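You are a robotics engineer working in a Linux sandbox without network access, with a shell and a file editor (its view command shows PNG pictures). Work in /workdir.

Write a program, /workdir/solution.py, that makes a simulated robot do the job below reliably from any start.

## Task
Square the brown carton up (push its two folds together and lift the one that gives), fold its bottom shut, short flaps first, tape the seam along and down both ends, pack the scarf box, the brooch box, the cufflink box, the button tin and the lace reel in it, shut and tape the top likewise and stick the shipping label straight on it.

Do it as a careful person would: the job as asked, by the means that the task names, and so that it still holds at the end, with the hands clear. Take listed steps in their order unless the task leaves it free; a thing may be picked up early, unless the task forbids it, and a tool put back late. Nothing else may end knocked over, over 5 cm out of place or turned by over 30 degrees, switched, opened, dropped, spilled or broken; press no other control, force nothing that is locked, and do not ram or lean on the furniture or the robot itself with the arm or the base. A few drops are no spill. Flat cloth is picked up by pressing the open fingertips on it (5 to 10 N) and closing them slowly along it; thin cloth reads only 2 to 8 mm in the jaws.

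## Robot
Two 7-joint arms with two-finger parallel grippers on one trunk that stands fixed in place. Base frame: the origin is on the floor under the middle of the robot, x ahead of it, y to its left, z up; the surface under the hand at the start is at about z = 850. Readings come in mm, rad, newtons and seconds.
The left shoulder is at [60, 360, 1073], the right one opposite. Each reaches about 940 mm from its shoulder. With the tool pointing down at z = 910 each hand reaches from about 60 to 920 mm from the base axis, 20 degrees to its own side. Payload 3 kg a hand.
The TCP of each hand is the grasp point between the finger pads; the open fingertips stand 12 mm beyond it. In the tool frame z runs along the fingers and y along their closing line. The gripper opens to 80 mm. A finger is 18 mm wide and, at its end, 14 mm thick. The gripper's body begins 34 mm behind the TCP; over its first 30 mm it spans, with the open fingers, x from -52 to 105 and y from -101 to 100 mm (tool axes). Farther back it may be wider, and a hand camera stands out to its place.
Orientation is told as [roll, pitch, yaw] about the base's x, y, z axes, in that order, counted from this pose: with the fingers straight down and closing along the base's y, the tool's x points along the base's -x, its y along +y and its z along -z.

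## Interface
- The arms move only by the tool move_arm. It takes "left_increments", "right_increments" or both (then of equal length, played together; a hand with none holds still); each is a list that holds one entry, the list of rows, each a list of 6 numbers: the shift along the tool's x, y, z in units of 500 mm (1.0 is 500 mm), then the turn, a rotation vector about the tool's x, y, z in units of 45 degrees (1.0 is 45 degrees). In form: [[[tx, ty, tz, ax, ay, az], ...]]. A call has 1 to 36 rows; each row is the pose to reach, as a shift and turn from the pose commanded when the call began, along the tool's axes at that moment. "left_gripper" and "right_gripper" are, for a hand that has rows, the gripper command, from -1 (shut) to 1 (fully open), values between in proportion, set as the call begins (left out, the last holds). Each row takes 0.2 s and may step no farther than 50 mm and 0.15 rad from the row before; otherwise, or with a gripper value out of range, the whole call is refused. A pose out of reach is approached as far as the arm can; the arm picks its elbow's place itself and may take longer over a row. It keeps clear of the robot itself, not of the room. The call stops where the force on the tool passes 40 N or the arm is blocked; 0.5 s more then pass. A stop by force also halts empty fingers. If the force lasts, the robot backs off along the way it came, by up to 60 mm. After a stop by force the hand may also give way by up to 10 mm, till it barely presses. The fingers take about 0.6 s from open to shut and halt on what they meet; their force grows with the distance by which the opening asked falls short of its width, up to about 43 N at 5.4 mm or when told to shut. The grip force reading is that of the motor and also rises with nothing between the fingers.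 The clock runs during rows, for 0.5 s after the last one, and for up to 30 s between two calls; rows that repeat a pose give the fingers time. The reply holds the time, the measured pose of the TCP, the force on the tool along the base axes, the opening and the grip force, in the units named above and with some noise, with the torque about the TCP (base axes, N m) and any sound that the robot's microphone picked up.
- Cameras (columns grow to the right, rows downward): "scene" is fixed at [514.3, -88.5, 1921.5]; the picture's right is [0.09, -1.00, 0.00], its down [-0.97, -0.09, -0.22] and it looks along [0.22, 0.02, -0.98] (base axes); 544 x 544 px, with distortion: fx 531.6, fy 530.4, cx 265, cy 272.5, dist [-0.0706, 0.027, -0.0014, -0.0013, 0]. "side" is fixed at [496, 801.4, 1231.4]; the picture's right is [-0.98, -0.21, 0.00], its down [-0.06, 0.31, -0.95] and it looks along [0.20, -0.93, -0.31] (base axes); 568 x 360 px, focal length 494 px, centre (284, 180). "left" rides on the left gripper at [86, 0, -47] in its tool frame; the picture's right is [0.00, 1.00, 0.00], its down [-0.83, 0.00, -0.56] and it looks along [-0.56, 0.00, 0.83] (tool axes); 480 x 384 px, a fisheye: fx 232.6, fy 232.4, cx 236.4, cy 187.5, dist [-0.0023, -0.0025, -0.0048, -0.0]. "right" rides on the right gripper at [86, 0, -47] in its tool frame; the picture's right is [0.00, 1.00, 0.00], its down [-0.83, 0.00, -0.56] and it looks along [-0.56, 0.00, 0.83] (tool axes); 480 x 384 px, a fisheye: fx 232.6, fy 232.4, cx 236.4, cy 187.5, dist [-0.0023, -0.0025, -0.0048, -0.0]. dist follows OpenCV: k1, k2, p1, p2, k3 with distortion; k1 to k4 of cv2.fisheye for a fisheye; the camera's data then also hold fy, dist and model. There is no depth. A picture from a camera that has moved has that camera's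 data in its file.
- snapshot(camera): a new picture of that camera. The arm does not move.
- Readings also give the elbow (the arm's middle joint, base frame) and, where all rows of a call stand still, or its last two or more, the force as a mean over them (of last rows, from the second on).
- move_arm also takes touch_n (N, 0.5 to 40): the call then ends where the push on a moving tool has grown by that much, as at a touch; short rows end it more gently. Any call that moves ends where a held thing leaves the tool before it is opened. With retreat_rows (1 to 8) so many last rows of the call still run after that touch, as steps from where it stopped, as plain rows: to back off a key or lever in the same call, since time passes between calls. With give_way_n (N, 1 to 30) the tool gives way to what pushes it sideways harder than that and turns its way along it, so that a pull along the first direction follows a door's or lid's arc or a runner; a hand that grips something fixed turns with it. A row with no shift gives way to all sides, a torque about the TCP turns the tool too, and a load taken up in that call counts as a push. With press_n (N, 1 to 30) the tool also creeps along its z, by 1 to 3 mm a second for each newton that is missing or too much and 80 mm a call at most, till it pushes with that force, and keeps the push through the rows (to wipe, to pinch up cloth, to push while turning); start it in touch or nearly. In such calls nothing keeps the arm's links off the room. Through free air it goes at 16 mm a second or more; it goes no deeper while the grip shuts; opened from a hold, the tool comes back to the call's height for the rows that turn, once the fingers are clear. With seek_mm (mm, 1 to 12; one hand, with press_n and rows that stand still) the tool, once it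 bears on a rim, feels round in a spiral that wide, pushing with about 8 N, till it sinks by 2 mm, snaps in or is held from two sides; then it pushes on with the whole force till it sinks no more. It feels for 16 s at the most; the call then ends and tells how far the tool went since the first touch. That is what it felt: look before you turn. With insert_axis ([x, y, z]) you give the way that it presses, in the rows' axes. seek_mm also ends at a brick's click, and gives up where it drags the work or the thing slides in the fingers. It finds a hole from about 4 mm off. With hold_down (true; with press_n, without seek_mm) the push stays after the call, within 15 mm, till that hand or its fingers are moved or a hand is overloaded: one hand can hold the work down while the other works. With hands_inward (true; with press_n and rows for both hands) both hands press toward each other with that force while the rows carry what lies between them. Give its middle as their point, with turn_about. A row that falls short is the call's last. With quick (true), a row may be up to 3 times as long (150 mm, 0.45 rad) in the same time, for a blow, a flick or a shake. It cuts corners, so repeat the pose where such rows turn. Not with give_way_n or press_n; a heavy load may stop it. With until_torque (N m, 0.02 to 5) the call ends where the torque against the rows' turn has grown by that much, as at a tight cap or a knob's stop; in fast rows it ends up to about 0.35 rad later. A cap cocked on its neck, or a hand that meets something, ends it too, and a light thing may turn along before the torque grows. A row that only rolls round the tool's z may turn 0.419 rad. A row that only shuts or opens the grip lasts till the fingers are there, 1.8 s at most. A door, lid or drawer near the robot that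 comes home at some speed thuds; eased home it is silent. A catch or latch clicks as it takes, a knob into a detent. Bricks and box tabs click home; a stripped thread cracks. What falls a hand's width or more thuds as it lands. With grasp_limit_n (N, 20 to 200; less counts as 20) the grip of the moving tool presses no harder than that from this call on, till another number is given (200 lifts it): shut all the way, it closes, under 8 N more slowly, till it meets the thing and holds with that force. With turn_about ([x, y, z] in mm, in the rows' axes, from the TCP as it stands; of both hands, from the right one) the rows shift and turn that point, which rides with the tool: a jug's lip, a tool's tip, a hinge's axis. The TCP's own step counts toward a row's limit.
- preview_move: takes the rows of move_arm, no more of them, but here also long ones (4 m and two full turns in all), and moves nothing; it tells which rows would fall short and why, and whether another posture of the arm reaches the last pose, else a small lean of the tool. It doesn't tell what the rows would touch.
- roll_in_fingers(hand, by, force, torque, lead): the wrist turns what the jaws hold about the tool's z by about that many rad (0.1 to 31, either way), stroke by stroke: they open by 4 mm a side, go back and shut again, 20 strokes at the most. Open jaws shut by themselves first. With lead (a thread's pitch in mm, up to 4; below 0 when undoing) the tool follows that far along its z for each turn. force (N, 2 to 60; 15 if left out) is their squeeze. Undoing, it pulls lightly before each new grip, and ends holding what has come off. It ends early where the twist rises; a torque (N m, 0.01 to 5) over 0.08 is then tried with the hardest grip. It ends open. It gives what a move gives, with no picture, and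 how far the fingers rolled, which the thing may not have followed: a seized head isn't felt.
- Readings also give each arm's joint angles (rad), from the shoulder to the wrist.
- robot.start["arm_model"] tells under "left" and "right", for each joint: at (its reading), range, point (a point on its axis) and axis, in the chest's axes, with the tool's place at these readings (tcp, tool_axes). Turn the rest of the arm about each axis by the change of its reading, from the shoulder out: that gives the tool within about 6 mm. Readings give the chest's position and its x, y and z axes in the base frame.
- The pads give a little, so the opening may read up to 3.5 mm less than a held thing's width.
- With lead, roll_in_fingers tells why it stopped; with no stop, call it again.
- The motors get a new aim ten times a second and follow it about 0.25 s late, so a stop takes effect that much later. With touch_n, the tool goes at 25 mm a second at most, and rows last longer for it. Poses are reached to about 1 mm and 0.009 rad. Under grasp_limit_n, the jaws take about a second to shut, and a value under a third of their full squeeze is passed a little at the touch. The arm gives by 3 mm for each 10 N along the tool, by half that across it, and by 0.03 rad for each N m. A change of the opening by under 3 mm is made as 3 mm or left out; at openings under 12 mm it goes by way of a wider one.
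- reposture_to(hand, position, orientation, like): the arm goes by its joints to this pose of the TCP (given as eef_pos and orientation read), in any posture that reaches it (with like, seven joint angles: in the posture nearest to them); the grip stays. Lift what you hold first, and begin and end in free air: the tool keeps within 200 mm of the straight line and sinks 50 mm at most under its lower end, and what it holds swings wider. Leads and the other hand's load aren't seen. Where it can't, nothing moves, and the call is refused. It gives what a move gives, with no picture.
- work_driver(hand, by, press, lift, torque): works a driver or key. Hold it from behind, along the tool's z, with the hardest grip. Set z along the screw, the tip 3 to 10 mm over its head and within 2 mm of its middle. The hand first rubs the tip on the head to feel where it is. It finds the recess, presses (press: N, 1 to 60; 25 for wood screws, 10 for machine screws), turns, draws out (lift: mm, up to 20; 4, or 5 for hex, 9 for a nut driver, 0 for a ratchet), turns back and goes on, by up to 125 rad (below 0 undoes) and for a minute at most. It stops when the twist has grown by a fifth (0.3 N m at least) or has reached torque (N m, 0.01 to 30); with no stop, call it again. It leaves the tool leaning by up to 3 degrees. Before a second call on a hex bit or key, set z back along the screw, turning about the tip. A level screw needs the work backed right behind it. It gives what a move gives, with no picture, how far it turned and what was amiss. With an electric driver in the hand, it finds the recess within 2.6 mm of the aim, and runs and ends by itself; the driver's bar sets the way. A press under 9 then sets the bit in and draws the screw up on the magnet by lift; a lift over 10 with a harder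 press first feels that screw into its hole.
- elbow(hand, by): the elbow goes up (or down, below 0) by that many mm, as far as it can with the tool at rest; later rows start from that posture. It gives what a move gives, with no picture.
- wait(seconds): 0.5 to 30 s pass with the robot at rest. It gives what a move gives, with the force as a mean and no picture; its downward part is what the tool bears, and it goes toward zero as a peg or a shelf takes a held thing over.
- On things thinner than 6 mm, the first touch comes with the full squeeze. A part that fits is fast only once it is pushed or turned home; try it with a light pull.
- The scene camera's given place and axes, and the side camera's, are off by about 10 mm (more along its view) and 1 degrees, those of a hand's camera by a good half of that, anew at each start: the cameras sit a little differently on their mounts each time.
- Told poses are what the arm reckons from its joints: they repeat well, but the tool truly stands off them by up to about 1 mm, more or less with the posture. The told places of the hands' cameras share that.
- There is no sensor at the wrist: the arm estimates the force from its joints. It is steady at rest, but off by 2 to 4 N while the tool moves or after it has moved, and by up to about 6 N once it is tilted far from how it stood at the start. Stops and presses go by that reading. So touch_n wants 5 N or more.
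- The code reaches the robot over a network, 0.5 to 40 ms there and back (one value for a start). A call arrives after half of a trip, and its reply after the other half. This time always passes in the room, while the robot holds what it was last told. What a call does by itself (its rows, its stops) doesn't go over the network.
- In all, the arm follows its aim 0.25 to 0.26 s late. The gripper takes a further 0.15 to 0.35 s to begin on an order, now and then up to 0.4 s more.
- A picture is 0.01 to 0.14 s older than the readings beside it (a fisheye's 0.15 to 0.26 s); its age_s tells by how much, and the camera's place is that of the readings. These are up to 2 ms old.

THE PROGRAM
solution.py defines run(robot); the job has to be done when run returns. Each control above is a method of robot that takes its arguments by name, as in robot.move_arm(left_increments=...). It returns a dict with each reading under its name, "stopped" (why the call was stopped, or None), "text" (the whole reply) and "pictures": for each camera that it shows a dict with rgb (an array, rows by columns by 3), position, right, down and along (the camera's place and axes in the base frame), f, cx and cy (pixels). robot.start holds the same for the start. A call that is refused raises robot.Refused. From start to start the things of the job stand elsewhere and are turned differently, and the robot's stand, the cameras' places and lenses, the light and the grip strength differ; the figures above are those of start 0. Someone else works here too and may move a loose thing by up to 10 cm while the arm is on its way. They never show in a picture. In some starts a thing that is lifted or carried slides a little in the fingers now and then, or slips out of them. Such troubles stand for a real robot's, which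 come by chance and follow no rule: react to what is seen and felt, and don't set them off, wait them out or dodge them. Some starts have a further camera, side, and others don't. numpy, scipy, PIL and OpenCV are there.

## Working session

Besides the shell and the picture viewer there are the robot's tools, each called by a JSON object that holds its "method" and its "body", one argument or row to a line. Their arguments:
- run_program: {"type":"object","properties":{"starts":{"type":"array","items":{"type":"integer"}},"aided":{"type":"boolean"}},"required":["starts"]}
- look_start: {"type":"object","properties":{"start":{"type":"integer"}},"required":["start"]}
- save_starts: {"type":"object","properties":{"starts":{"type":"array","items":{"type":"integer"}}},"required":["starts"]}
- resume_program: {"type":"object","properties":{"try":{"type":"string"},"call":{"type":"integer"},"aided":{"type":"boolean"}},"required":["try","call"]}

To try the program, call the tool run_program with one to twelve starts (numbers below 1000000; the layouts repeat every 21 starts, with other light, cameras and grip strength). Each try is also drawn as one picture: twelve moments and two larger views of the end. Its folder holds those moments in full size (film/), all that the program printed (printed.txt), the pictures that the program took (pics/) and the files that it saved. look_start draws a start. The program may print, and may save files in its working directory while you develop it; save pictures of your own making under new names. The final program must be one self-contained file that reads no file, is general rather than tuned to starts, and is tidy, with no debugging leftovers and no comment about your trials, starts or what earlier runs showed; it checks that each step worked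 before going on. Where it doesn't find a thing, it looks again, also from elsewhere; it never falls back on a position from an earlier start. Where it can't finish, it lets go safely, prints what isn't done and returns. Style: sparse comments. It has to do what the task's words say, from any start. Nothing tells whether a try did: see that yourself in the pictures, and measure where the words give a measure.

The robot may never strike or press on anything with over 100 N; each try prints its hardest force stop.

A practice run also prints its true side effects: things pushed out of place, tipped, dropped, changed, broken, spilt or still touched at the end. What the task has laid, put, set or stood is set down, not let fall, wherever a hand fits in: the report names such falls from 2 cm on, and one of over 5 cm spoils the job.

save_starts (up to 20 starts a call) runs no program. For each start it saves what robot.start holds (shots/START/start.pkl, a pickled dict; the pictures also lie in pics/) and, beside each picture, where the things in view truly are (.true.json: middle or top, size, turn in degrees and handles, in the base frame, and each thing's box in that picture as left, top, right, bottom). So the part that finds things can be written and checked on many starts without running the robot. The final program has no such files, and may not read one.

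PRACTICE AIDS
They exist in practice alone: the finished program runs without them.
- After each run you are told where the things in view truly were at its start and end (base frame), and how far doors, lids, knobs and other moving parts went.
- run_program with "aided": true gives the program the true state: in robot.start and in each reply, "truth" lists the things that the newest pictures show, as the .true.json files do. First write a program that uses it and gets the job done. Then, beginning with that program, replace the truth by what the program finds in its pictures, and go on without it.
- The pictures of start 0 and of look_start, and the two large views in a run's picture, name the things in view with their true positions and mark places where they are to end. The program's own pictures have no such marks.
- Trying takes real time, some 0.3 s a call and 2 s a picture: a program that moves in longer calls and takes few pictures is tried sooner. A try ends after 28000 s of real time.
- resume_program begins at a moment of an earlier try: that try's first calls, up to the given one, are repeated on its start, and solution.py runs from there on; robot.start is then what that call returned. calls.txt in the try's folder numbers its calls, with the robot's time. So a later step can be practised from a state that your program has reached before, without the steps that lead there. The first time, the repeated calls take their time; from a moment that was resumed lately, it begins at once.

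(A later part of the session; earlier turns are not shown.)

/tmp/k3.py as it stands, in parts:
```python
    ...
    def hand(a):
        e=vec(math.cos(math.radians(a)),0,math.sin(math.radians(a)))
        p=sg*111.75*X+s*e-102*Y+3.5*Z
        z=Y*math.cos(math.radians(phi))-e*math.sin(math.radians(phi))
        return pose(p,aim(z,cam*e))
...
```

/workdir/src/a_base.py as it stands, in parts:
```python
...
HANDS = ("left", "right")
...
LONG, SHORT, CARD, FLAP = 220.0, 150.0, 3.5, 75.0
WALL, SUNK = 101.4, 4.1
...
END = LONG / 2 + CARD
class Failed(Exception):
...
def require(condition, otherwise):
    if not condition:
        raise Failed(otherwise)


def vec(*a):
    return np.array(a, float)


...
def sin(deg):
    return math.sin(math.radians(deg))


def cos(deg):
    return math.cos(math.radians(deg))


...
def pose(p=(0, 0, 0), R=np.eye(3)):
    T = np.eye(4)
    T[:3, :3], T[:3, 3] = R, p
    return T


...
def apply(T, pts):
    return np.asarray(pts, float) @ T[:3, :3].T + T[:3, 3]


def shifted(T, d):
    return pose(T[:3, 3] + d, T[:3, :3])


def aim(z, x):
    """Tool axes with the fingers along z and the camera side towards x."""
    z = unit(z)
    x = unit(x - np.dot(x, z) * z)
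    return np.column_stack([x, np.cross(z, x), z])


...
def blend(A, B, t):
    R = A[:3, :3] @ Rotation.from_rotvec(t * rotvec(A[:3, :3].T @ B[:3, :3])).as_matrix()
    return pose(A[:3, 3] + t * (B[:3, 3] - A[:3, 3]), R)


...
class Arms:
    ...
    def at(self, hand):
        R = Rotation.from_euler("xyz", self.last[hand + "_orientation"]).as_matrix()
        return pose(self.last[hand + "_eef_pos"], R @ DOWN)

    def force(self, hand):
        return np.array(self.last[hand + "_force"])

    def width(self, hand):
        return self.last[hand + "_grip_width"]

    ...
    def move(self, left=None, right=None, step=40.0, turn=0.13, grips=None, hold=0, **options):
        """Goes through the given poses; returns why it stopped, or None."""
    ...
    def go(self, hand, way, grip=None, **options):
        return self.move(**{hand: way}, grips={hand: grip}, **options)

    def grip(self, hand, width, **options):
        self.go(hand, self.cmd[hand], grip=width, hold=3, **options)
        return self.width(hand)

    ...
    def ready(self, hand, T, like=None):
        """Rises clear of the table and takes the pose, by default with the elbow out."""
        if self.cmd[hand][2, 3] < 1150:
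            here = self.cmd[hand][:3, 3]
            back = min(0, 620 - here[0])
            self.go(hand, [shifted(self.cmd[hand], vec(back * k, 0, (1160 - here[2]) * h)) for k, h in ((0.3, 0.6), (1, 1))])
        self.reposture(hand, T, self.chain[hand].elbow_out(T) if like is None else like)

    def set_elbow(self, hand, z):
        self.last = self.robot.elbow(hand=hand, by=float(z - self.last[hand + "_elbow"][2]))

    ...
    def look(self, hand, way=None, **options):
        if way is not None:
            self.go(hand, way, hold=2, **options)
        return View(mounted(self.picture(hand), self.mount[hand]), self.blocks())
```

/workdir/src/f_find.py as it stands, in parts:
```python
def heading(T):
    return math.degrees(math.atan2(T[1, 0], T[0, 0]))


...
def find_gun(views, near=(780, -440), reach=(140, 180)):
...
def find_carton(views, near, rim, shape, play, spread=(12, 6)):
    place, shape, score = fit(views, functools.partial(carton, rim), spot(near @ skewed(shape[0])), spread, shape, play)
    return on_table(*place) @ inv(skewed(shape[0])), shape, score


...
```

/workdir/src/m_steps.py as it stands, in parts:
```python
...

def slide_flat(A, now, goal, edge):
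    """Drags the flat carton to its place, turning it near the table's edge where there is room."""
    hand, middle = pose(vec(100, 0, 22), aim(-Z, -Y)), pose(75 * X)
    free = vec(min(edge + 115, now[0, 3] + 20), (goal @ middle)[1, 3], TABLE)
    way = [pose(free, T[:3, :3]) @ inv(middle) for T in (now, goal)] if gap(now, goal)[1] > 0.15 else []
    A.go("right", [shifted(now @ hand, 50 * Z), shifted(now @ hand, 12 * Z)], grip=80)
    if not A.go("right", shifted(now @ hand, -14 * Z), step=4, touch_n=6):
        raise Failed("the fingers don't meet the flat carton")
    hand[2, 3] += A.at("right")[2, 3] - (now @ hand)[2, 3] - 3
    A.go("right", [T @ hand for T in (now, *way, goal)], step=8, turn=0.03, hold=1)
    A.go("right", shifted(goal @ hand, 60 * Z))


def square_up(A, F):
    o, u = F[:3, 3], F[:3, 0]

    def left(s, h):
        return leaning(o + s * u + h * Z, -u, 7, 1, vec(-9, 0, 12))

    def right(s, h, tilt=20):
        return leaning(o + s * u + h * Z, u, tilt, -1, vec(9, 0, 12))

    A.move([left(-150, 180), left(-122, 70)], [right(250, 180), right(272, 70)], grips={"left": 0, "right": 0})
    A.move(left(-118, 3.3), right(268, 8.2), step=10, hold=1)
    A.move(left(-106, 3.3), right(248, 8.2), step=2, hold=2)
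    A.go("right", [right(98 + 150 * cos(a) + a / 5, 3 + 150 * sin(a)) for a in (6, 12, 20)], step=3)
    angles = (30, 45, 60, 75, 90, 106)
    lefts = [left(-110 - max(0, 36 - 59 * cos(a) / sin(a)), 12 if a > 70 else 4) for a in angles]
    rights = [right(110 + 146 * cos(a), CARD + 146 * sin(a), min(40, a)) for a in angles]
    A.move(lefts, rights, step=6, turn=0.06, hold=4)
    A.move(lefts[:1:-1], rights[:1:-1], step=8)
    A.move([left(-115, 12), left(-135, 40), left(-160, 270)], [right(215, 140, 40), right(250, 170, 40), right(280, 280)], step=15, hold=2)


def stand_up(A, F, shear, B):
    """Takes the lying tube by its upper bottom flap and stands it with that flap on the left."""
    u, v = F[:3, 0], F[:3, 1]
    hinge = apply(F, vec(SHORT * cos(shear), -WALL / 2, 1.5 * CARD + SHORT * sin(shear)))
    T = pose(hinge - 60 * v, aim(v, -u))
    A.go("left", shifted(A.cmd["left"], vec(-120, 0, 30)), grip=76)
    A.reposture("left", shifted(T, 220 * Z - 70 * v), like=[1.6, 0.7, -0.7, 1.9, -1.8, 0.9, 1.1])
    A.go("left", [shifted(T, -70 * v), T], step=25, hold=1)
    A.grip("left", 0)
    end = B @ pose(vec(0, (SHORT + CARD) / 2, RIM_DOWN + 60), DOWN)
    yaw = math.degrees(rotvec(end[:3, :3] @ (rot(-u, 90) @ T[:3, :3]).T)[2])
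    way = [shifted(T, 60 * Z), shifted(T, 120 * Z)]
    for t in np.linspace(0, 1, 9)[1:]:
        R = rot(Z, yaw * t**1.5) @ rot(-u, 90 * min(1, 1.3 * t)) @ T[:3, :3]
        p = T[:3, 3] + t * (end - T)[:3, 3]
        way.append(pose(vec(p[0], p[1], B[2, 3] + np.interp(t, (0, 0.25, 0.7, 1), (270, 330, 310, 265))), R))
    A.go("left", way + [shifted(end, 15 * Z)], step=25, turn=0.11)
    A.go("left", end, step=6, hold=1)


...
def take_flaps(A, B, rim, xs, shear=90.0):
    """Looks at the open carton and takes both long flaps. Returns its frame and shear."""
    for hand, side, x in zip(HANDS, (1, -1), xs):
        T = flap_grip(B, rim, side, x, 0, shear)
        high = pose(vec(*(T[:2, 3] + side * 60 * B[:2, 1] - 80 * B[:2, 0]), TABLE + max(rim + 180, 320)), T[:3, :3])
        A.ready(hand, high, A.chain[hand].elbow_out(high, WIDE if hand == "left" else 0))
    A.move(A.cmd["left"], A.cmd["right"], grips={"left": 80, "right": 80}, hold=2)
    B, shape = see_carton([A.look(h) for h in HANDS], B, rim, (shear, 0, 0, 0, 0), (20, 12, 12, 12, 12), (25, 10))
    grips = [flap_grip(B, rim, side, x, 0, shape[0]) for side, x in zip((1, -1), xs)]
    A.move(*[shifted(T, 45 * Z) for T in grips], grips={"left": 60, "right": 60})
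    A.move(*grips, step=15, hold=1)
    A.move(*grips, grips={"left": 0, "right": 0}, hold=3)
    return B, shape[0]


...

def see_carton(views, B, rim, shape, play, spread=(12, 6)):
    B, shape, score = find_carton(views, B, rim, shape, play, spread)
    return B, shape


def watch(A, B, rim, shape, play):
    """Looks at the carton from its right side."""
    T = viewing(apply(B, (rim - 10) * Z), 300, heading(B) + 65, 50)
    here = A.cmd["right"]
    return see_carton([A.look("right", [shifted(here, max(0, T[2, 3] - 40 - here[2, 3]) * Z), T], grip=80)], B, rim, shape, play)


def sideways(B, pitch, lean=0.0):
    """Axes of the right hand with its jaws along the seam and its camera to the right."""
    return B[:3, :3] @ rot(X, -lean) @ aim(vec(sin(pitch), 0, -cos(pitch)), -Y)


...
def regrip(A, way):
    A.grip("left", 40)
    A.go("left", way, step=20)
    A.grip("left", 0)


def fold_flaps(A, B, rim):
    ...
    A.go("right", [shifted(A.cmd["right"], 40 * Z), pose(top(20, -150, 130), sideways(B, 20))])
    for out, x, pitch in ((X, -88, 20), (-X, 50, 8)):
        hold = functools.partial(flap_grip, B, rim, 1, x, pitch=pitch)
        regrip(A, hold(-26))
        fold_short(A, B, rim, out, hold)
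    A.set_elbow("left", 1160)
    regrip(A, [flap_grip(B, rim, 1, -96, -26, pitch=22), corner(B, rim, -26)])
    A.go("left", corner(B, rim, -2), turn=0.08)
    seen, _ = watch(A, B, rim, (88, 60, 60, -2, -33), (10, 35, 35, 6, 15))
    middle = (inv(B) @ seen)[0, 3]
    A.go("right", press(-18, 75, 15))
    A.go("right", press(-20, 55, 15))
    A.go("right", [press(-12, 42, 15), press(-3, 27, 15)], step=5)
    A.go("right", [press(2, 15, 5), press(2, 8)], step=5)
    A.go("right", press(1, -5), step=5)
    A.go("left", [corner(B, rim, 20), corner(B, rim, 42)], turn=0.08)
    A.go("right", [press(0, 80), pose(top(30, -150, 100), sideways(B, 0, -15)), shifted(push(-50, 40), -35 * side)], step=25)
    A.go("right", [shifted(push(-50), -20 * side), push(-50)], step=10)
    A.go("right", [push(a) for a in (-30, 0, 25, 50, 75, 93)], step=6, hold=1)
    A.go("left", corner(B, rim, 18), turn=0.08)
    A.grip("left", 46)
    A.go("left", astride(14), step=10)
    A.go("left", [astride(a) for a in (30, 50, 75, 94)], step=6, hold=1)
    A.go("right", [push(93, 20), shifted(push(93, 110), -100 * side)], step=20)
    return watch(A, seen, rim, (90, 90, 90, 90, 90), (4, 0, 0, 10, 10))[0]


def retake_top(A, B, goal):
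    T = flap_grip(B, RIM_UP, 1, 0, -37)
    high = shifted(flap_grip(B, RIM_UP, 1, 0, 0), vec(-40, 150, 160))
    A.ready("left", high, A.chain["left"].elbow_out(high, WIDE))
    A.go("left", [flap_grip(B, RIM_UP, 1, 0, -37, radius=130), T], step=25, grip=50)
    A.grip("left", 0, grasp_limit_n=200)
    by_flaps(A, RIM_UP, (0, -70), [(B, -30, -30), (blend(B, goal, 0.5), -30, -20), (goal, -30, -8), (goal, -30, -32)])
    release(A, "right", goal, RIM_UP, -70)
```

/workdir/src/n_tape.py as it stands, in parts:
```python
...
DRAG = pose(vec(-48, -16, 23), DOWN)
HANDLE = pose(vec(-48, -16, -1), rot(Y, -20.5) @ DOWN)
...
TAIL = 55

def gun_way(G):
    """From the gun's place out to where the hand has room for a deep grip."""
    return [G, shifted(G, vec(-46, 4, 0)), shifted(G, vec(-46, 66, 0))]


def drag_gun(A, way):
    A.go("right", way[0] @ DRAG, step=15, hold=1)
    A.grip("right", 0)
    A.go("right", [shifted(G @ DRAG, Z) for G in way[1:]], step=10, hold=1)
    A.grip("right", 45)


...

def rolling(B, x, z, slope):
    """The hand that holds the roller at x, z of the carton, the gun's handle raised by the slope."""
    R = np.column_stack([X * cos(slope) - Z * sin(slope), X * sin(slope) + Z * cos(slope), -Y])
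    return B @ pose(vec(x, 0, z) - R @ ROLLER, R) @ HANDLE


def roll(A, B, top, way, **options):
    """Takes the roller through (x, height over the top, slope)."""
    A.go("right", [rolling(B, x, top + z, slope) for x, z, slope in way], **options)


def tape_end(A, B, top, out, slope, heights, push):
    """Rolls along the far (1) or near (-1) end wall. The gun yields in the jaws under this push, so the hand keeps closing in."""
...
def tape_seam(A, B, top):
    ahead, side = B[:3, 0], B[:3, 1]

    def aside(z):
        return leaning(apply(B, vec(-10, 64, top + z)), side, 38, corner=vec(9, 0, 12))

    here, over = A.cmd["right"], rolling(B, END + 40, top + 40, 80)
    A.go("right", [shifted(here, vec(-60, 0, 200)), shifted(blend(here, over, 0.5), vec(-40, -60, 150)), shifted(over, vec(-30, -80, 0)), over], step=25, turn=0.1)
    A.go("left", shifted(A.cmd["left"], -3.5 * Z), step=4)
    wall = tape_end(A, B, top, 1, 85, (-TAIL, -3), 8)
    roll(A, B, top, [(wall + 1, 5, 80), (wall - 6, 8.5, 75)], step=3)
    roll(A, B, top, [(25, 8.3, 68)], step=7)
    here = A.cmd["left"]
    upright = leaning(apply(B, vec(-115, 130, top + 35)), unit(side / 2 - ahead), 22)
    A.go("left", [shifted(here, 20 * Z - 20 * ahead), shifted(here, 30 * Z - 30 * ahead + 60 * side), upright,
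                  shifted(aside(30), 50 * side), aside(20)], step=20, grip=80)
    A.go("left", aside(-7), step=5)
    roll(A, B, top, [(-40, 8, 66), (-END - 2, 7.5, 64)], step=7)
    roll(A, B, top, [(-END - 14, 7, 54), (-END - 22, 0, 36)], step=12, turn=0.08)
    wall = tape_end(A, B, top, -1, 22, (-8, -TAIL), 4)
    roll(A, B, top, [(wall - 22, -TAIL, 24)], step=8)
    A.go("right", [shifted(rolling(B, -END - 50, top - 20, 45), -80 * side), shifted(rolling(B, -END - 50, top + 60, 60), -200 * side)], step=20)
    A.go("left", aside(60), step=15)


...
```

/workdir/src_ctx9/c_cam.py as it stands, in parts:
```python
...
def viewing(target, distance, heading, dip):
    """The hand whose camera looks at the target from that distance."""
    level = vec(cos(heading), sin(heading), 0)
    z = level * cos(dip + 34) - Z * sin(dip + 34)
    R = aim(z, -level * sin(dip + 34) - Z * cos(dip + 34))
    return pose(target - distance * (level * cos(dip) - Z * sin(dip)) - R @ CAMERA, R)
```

```bash
cd /workdir && cp -r src src_ctx10 && python3 - <<'E'
import re
def sub(f,a,b,n=1):
    s=open('src/'+f).read(); assert s.count(a)>=1,(f,a); open('src/'+f,'w').write(s.replace(a,b) if n==0 else s.replace(a,b,n))

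# squaring up
sub('m_steps.py','''def square_up(A, F):
    o, u''','''def square_up(A, F, offset):
    """Pushes the two folds together and lifts the right one; the offset raises the fingertip that has to sit in it."""
    o, u''')
sub('m_steps.py','''    A.move(left(-118, 3.3), right(268, 8.2), step=10, hold=1)
    A.move(left(-106, 3.3), right(248, 8.2), step=2, hold=2)
    A.go("right", [right(98 + 150 * cos(a) + a / 5, 3 + 150 * sin(a)) for a in (6, 12, 20)], step=3)''',
'''    A.move(left(-118, 3.3), right(268, 7.3 + offset), step=10, hold=1)
    A.move(left(-106, 3.3), right(248, 7.3 + offset), step=2, hold=2)
    A.go("right", [right(98 + 150 * cos(a) + a / 5, 2.5 + 150 * sin(a)) for a in (6, 12, 20)], step=3)''')
sub('m_steps.py','''    hinge = apply(F, vec(SHORT * cos(shear), -WALL / 2, 1.5 * CARD + SHORT * sin(shear)))
    T = pose(hinge - 60 * v, aim(v, -u))''','''    # Any lower, and the upright gripper would meet the table.
    height = max(110, 1.5 * CARD + SHORT * sin(shear))
    T = pose(apply(F, vec(SHORT * cos(shear), -WALL / 2 - 60, height)), aim(v, -u))''')
sub('m_steps.py','''    A.go("left", [shifted(T, -70 * v), T], step=25, hold=1)
    A.grip("left", 0)
''','''    A.go("left", [shifted(T, -70 * v), T], step=20, hold=1)
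    A.grip("left", 0)
    require(on_card(A, "left"), "the fingers missed the carton's flap")
''')
sub('m_steps.py','''def slide_flat(''','''def on_card(A, *hands):
    return all(1.5 < A.width(h) < 6 for h in hands)


def locate(A, hand, what, poses, find, least):
    """Looks from one pose after the other until the finder, whose last result is its score, is sure."""
    for T in poses:
        here = A.cmd[hand]
        *found, score = find([A.look(hand, [shifted(here, max(0, T[2, 3] - 40 - here[2, 3]) * Z), T], grip=80)])
        if score > least:
            return found[0] if len(found) == 1 else found
    raise Failed(f"{what} isn't to be seen")


def slide_flat(''')
sub('m_steps.py','''    if not A.go("right", shifted(now @ hand, -14 * Z), step=4, touch_n=6):
        raise Failed("the fingers don't meet the flat carton")
    hand[2, 3] += A.at("right")[2, 3] - (now @ hand)[2, 3] - 3
    A.go("right", [T @ hand for T in (now, *way, goal)], step=8, turn=0.03, hold=1)
    A.go("right", shifted(goal @ hand, 60 * Z))''','''    if A.go("right", shifted(now @ hand, -6 * Z), step=4, touch_n=6):
        hand[2, 3] += A.at("right")[2, 3] - (now @ hand)[2, 3] - 3
        A.go("right", [T @ hand for T in (now, *way, goal)], step=8, turn=0.03, hold=1)
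    A.go("right", shifted(A.cmd["right"], 60 * Z))''')
sub('m_steps.py','''    B, shape = see_carton([A.look(h) for h in HANDS], B, rim, (shear, 0, 0, 0, 0), (20, 12, 12, 12, 12), (25, 10))
''','''    views = [A.look(h) for h in HANDS]
    seen, shape, score = find_carton(views, B, rim, (shear, 0, 0, 0, 0), (20, 12, 12, 12, 12), (25, 10))
    if score < 0.24:
        views += [A.look(h, shifted(A.cmd[h], vec(-50, 0, 40))) for h in HANDS]
        seen, shape, score = find_carton(views, B, rim, (shear, 0, 0, 0, 0), (25, 20, 20, 20, 20), (105, 25))
    require(score > 0.2, "the open carton isn't to be seen")
    B = seen
''')
sub('m_steps.py','''    A.move(*grips, grips={"left": 0, "right": 0}, hold=3)
''','''    A.move(*grips, grips={"left": 0, "right": 0}, hold=3)
    require(on_card(A, *HANDS), "the fingers missed a long flap")
''')
s=open('src/m_steps.py').read()
a=s.index('def see_carton'); b=s.index('def sideways')
s=s[:a]+'''def watch(A, B, rim, shape, play):
    """Looks at the carton from its right side. Returns its frame and its angles."""
    poses = [viewing(apply(B, (rim - 10) * Z), 300, heading(B) + side, dip) for side, dip in ((65, 50), (45, 45), (80, 42))]
    spreads = iter(((12, 6), (50, 15), (110, 30)))
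    return locate(A, "right", "the carton", poses, lambda views: find_carton(views, B, rim, shape, play, next(spreads)), 0.29)


'''+s[b:]
open('src/m_steps.py','w').write(s)
sub('m_steps.py','''    A.go("left", way, step=20)
    A.grip("left", 0)
''','''    A.go("left", way, step=20)
    A.grip("left", 0)
    require(on_card(A, "left"), "the fingers missed the left flap")
''')
sub('m_steps.py','''    seen, _ = watch(A, B, rim, (88, 60, 60, -2, -33), (10, 35, 35, 6, 15))
''','''    seen, angles = watch(A, B, rim, (88, 60, 60, -2, -33), (10, 35, 35, 6, 15))
    require(min(angles[1:3]) > 45, "a short flap sprang open again")
''')
sub('m_steps.py','''    return watch(A, seen, rim, (90, 90, 90, 90, 90), (4, 0, 0, 10, 10))[0]
''','''    seen, angles = watch(A, seen, rim, (90, 90, 90, 80, 80), (4, 0, 0, 15, 15))
    require(min(angles[3:]) > 76 and A.force("left")[2] > 3, "a long flap doesn't lie flat")
    return seen
''')
sub('m_steps.py','''    A.grip("left", 0, grasp_limit_n=200)
''','''    A.grip("left", 0, grasp_limit_n=200)
    require(on_card(A, "left"), "the fingers missed the left flap")
''')

# the gun
sub('n_tape.py','''def gun_way(G):
    """From the gun's place out to where the hand has room for a deep grip."""
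    return [G, shifted(G, vec(-46, 4, 0)), shifted(G, vec(-46, 66, 0))]''','''def gun_way(G, edge):
    """From the gun's place out to where the hand has room for a deep grip."""
    return [G] + [shifted(G, vec(edge + 115 - G[0, 3], y, 0)) for y in (4, 66)]''')
s=open('src/n_tape.py').read()
a=s.index('def drag_gun'); b=s.index('def rolling')
s=s[:a]+'''def grip_handle(A, T):
    """Shuts the fingers on the gun's handle, or opens them again if it isn't there."""
    held = not A.go("right", T, grip=45, step=5, turn=0.08, hold=1, touch_n=15) and 20 < A.grip("right", 0) < 24.5
    if not held:
        A.grip("right", 45)
    return held


def drag_gun(A, way):
    if grip_handle(A, way[0] @ DRAG):
        A.go("right", [shifted(G @ DRAG, Z) for G in way[1:]], step=10, hold=1)
        return A.grip("right", 45)


def take_gun(A, room):
    """Finds the gun, pulls it clear of its neighbours and lifts it."""
    G = room.gun
    A.ready("right", viewing(apply(G, -20 * X), 380, heading(G), 60))
    for attempt in range(3):
        poses = [viewing(apply(G, -20 * X), distance, side, 58) for distance, side in ((250, 0), (380, -25), (400, 25))]
        G = locate(A, "right", "the tape gun", poses, lambda views: find_gun(views, apply(G, 36 * X)[:2], 150), 0.38)
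        way = gun_way(G, room.edge) if G[0, 3] > room.edge + 130 or attempt == 0 else [G]
        A.go("right", [shifted(G @ DRAG, 60 * Z), shifted(G @ DRAG, 25 * Z)], grip=45)
        if drag_gun(A, way):
            A.go("right", shifted(way[-1] @ HANDLE, 20 * Z), turn=0.08)
            if grip_handle(A, way[-1] @ HANDLE):
                A.go("right", shifted(way[-1] @ HANDLE, 30 * Z), step=8)
                room.gun_in_hand = True
                return
    raise Failed("the fingers miss the tape gun")


def put_gun(A, room):
    way = gun_way(room.gun, room.edge)[::-1]
    here, over = A.cmd["right"], shifted(way[0] @ HANDLE, 120 * Z)
    A.go("right", [shifted(blend(here, over, 0.5), vec(0, -40, 70)), over, shifted(way[0] @ HANDLE, 40 * Z)], step=30, turn=0.11)
    A.go("right", way[0] @ HANDLE, step=5, hold=1, touch_n=15)
    A.grip("right", 45)
    room.gun_in_hand = False
    A.go("right", shifted(way[0] @ DRAG, 3 * Z), step=8, turn=0.08)
    back = drag_gun(A, way)
    A.go("right", shifted(A.cmd["right"], 100 * Z), step=20)
    require(back, "the tape gun can't be put back")


'''+s[b:]
open('src/n_tape.py','w').write(s)
sub('n_tape.py','rolling(B, END + 40, top + 40, 80)','rolling(B, END + 30, top + 15, 82)')
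sub('n_tape.py','shifted(over, vec(-30, -80, 0)), over], step=25, turn=0.1)\n','shifted(over, vec(-30, -80, 20)), over], step=25, turn=0.1)\n')
sub('n_tape.py','''    wall = tape_end(A, B, top, 1, 85''','''    roll(A, B, top, [(END + 26, -TAIL, 85)], step=15)
    A.set_elbow("right", 1400)
    wall = tape_end(A, B, top, 1, 85''')
E
cat dry.py | head -90
```

```text
"""exec after dev.py: a kinematics-only robot."""
import traceback
def hand_boxes(w):
    return [((-20,20),(-100,100),(-100,-34)),((-52,-30),(-17,17),(-82,-42)),((76,110),(-17,17),(-80,-45)),((-42,42),(-42,42),(-230,-105)),
            ((-9,9),(w/2,w/2+14),(-34,12)),((-9,9),(-w/2-14,-w/2),(-34,12))]
def box_pts(b):
    g=[np.linspace(lo,hi,max(2,int((hi-lo)/12)+1)) for lo,hi in b]
    return np.stack(np.meshgrid(*g),-1).reshape(-1,3)
def box_dist(b,P):
    b=np.array(b,float); d=np.maximum(b[:,0]-P,P-b[:,1])
    return (np.linalg.norm(np.maximum(d,0),axis=1)+np.minimum(d.max(1),0)).min()
PARTS=["bar","black","cam","wrist","f1","f2"]
def hands_gap(Tl,wl,Tr,wr):
    M=inv(Tl)@Tr
    if np.linalg.norm(M[:3,3])>330: return (99,"")
    return min((box_dist(a,apply(M,box_pts(b))),PARTS[i]+"/"+PARTS[j]) for i,a in enumerate(hand_boxes(wl)) for j,b in enumerate(hand_boxes(wr)))
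class Fake:
    class Refused(Exception): pass
    near = 22
    def __init__(s, q=None):
        s.q = {h: np.array(S0[h+"_joint angles"]) if not q else np.array(q[i], float) for i, h in enumerate(HANDS)}
        s.T = {h: CH[h].forward(s.q[h])[0] for h in HANDS}
        s.w = {h: 80.0 for h in HANDS}; s.clock = 0; s.calls = 0
        s.start = dict(S0); s.start.update(s.reply())
    def reply(s):
        r = {"clock": s.clock, "stopped": None, "text": ""}
        for h in HANDS:
            r[h+"_eef_pos"] = s.T[h][:3,3].tolist(); r[h+"_orientation"] = Rotation.from_matrix(s.T[h][:3,:3] @ DOWN).as_euler("xyz").tolist()
            r[h+"_force"] = [0,0,0]; r[h+"_torque"] = [0,0,0]; r[h+"_grip_width"] = s.w[h]; r[h+"_joint angles"] = s.q[h].tolist(); r[h+"_elbow"] = elbow(h, s.q[h]).tolist()
        return r
    def where(s):
        return [f"{f.name}:{f.lineno}:{f.line[:60]}" for f in traceback.extract_stack() if f.filename.endswith('.py') and 'a_base' not in f.filename and 'dry' not in f.filename and f.name!='mv' and f.name!='<lambda>'][-1]
    def move_arm(s, **k):
        s.calls += 1
        path = {h: [s.T[h]] for h in HANDS}; qs = {h: [s.q[h]] for h in HANDS}
        for h in HANDS:
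            if h+"_increments" not in k: continue
            T0 = s.T[h]; worst = 0; q4 = 9; lim = (9, 0)
            rows = k[h+"_increments"][0]
            for r in rows:
                s.T[h] = T0 @ pose(np.array(r[:3])*500, Rotation.from_rotvec(np.array(r[3:])*math.pi/4).as_matrix())
                path[h].append(s.T[h])
                s.q[h], e = CH[h].solve(s.T[h], s.q[h], margin=0.02); worst = max(worst, e); q4 = min(q4, s.q[h][3]); qs[h].append(s.q[h])
                m = np.minimum(s.q[h]-CH[h].low, CH[h].high-s.q[h]); m[3] = 9; lim = min(lim, (m.min(), m.argmin()+1))
            if h+"_gripper" in k: s.w[h] = max(3.4, 40*(k[h+"_gripper"]+1))
            if worst > 2 or q4 < 0.62 or lim[0] < 0.06: print(f"  !! {h} miss {worst:.0f} q4 {q4:.2f} j{lim[1]} {lim[0]:.2f}", s.T[h][:3,3].round(), s.q[h].round(1), s.where())
        n = len(rows)
        g = min(hands_gap(path["left"][min(i, len(path["left"])-1)], s.w["left"], path["right"][min(i, len(path["right"])-1)], s.w["right"]) for i in range(n, 0, -2))
        if g[0] < s.near - 10: print(f"  ~~ hands {g[0]:.0f} {g[1]}", s.where())
        if s.near > 0:
            from types import SimpleNamespace as NS
            g = min((*arms_gap(NS(q={h: qs[h][min(i, len(qs[h])-1)] for h in HANDS}, T={h: path[h][min(i, len(qs[h])-1)] for h in HANDS}, w=s.w, gun=s.gun)), i, n) for i in range(n, 0, -3))
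            if g[0] < s.near: print(f"  ~~ arms {g[0]:.0f} {g[1]} row {g[2]}/{g[3]}", s.where())
        s.clock += 0.2*len(rows)+0.5
        return s.reply()
    def reposture_to(s, hand, position, orientation, like=None):
        s.T[hand] = pose(position, Rotation.from_euler("xyz", orientation).as_matrix() @ DOWN)
        s.q[hand], e = CH[hand].solve(s.T[hand], like if like is not None else s.q[hand], rounds=200)
        if e > 2: print("  !! reposture", hand, round(e), s.where())
        s.clock += 3
        return s.reply()
    def elbow(s, hand, by):
        goal = elbow(hand, s.q[hand])[2] + by
        for _ in range(200):
            q = s.q[hand]; T, P, Ax = CH[hand].forward(q)
            n = np.linalg.svd(np.vstack([np.cross(Ax, T[:3, 3] - P).T, 300 * Ax.T]))[2][-1] * 0.03
            n = min((n, -n), key=lambda n: abs(elbow(hand, q + n)[2] - goal))
            s.q[hand] = CH[hand].solve(s.T[hand], q + n, margin=0.02)[0]
            if abs(elbow(hand, s.q[hand])[2] - goal) < 6: break
        return s.reply()
    def wait(s, seconds): s.clock += seconds; return s.reply()
def tell(*a, **k): pass
tt = see = keep = gun_truth = chk = rl = tell
def say(*a): pass
def arm_balls(h, q):
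    T, P, Ax = CH[h].forward(q); z = T[:3, 2]; out = []
    def cap(a, b, r, name): out.extend((a + (b - a) * t, r, name) for t in np.linspace(0, 1, max(2, int(np.linalg.norm(b - a) / 30) + 1)))
    w = P[5]; fore = unit(Ax[4] * np.sign(np.dot(Ax[4], w - P[3])))
    cap(P[1], P[3], 65, "upper"); cap(P[3] - 60 * Ax[3], P[3] + 60 * Ax[3], 65, "elbow"); cap(w - 380 * fore, w - 200 * fore, 58, "fore")
    s = (-1 if h == "left" else 1) * Ax[5]
    cap(w - 200 * fore + 65 * s, w + 90 * s, 38, "paddle"); cap(w, w + 75 * s, 55, "j6")
    cap(w, T[:3, 3] - 210 * z, 48, "link6"); cap(T[:3, 3] - 250 * z, T[:3, 3] - 140 * z, 48, "j7")
    return out
def hand_cloud(T, w, gun):
    P = np.vstack([box_pts(b) for b in hand_boxes(w)])
    if gun:
        G = np.vstack([box_pts(b) for b in (((-153, -33), (-27, -5), (-17, 17)), ((-19, 91), (-47, 62), (-29, 29)), ((91, 154), (-59, 10), (-29, 29)))])
        P = np.vstack([P, apply(inv(HANDLE), G)])
    return apply(T, P)
def arms_gap(s):
```

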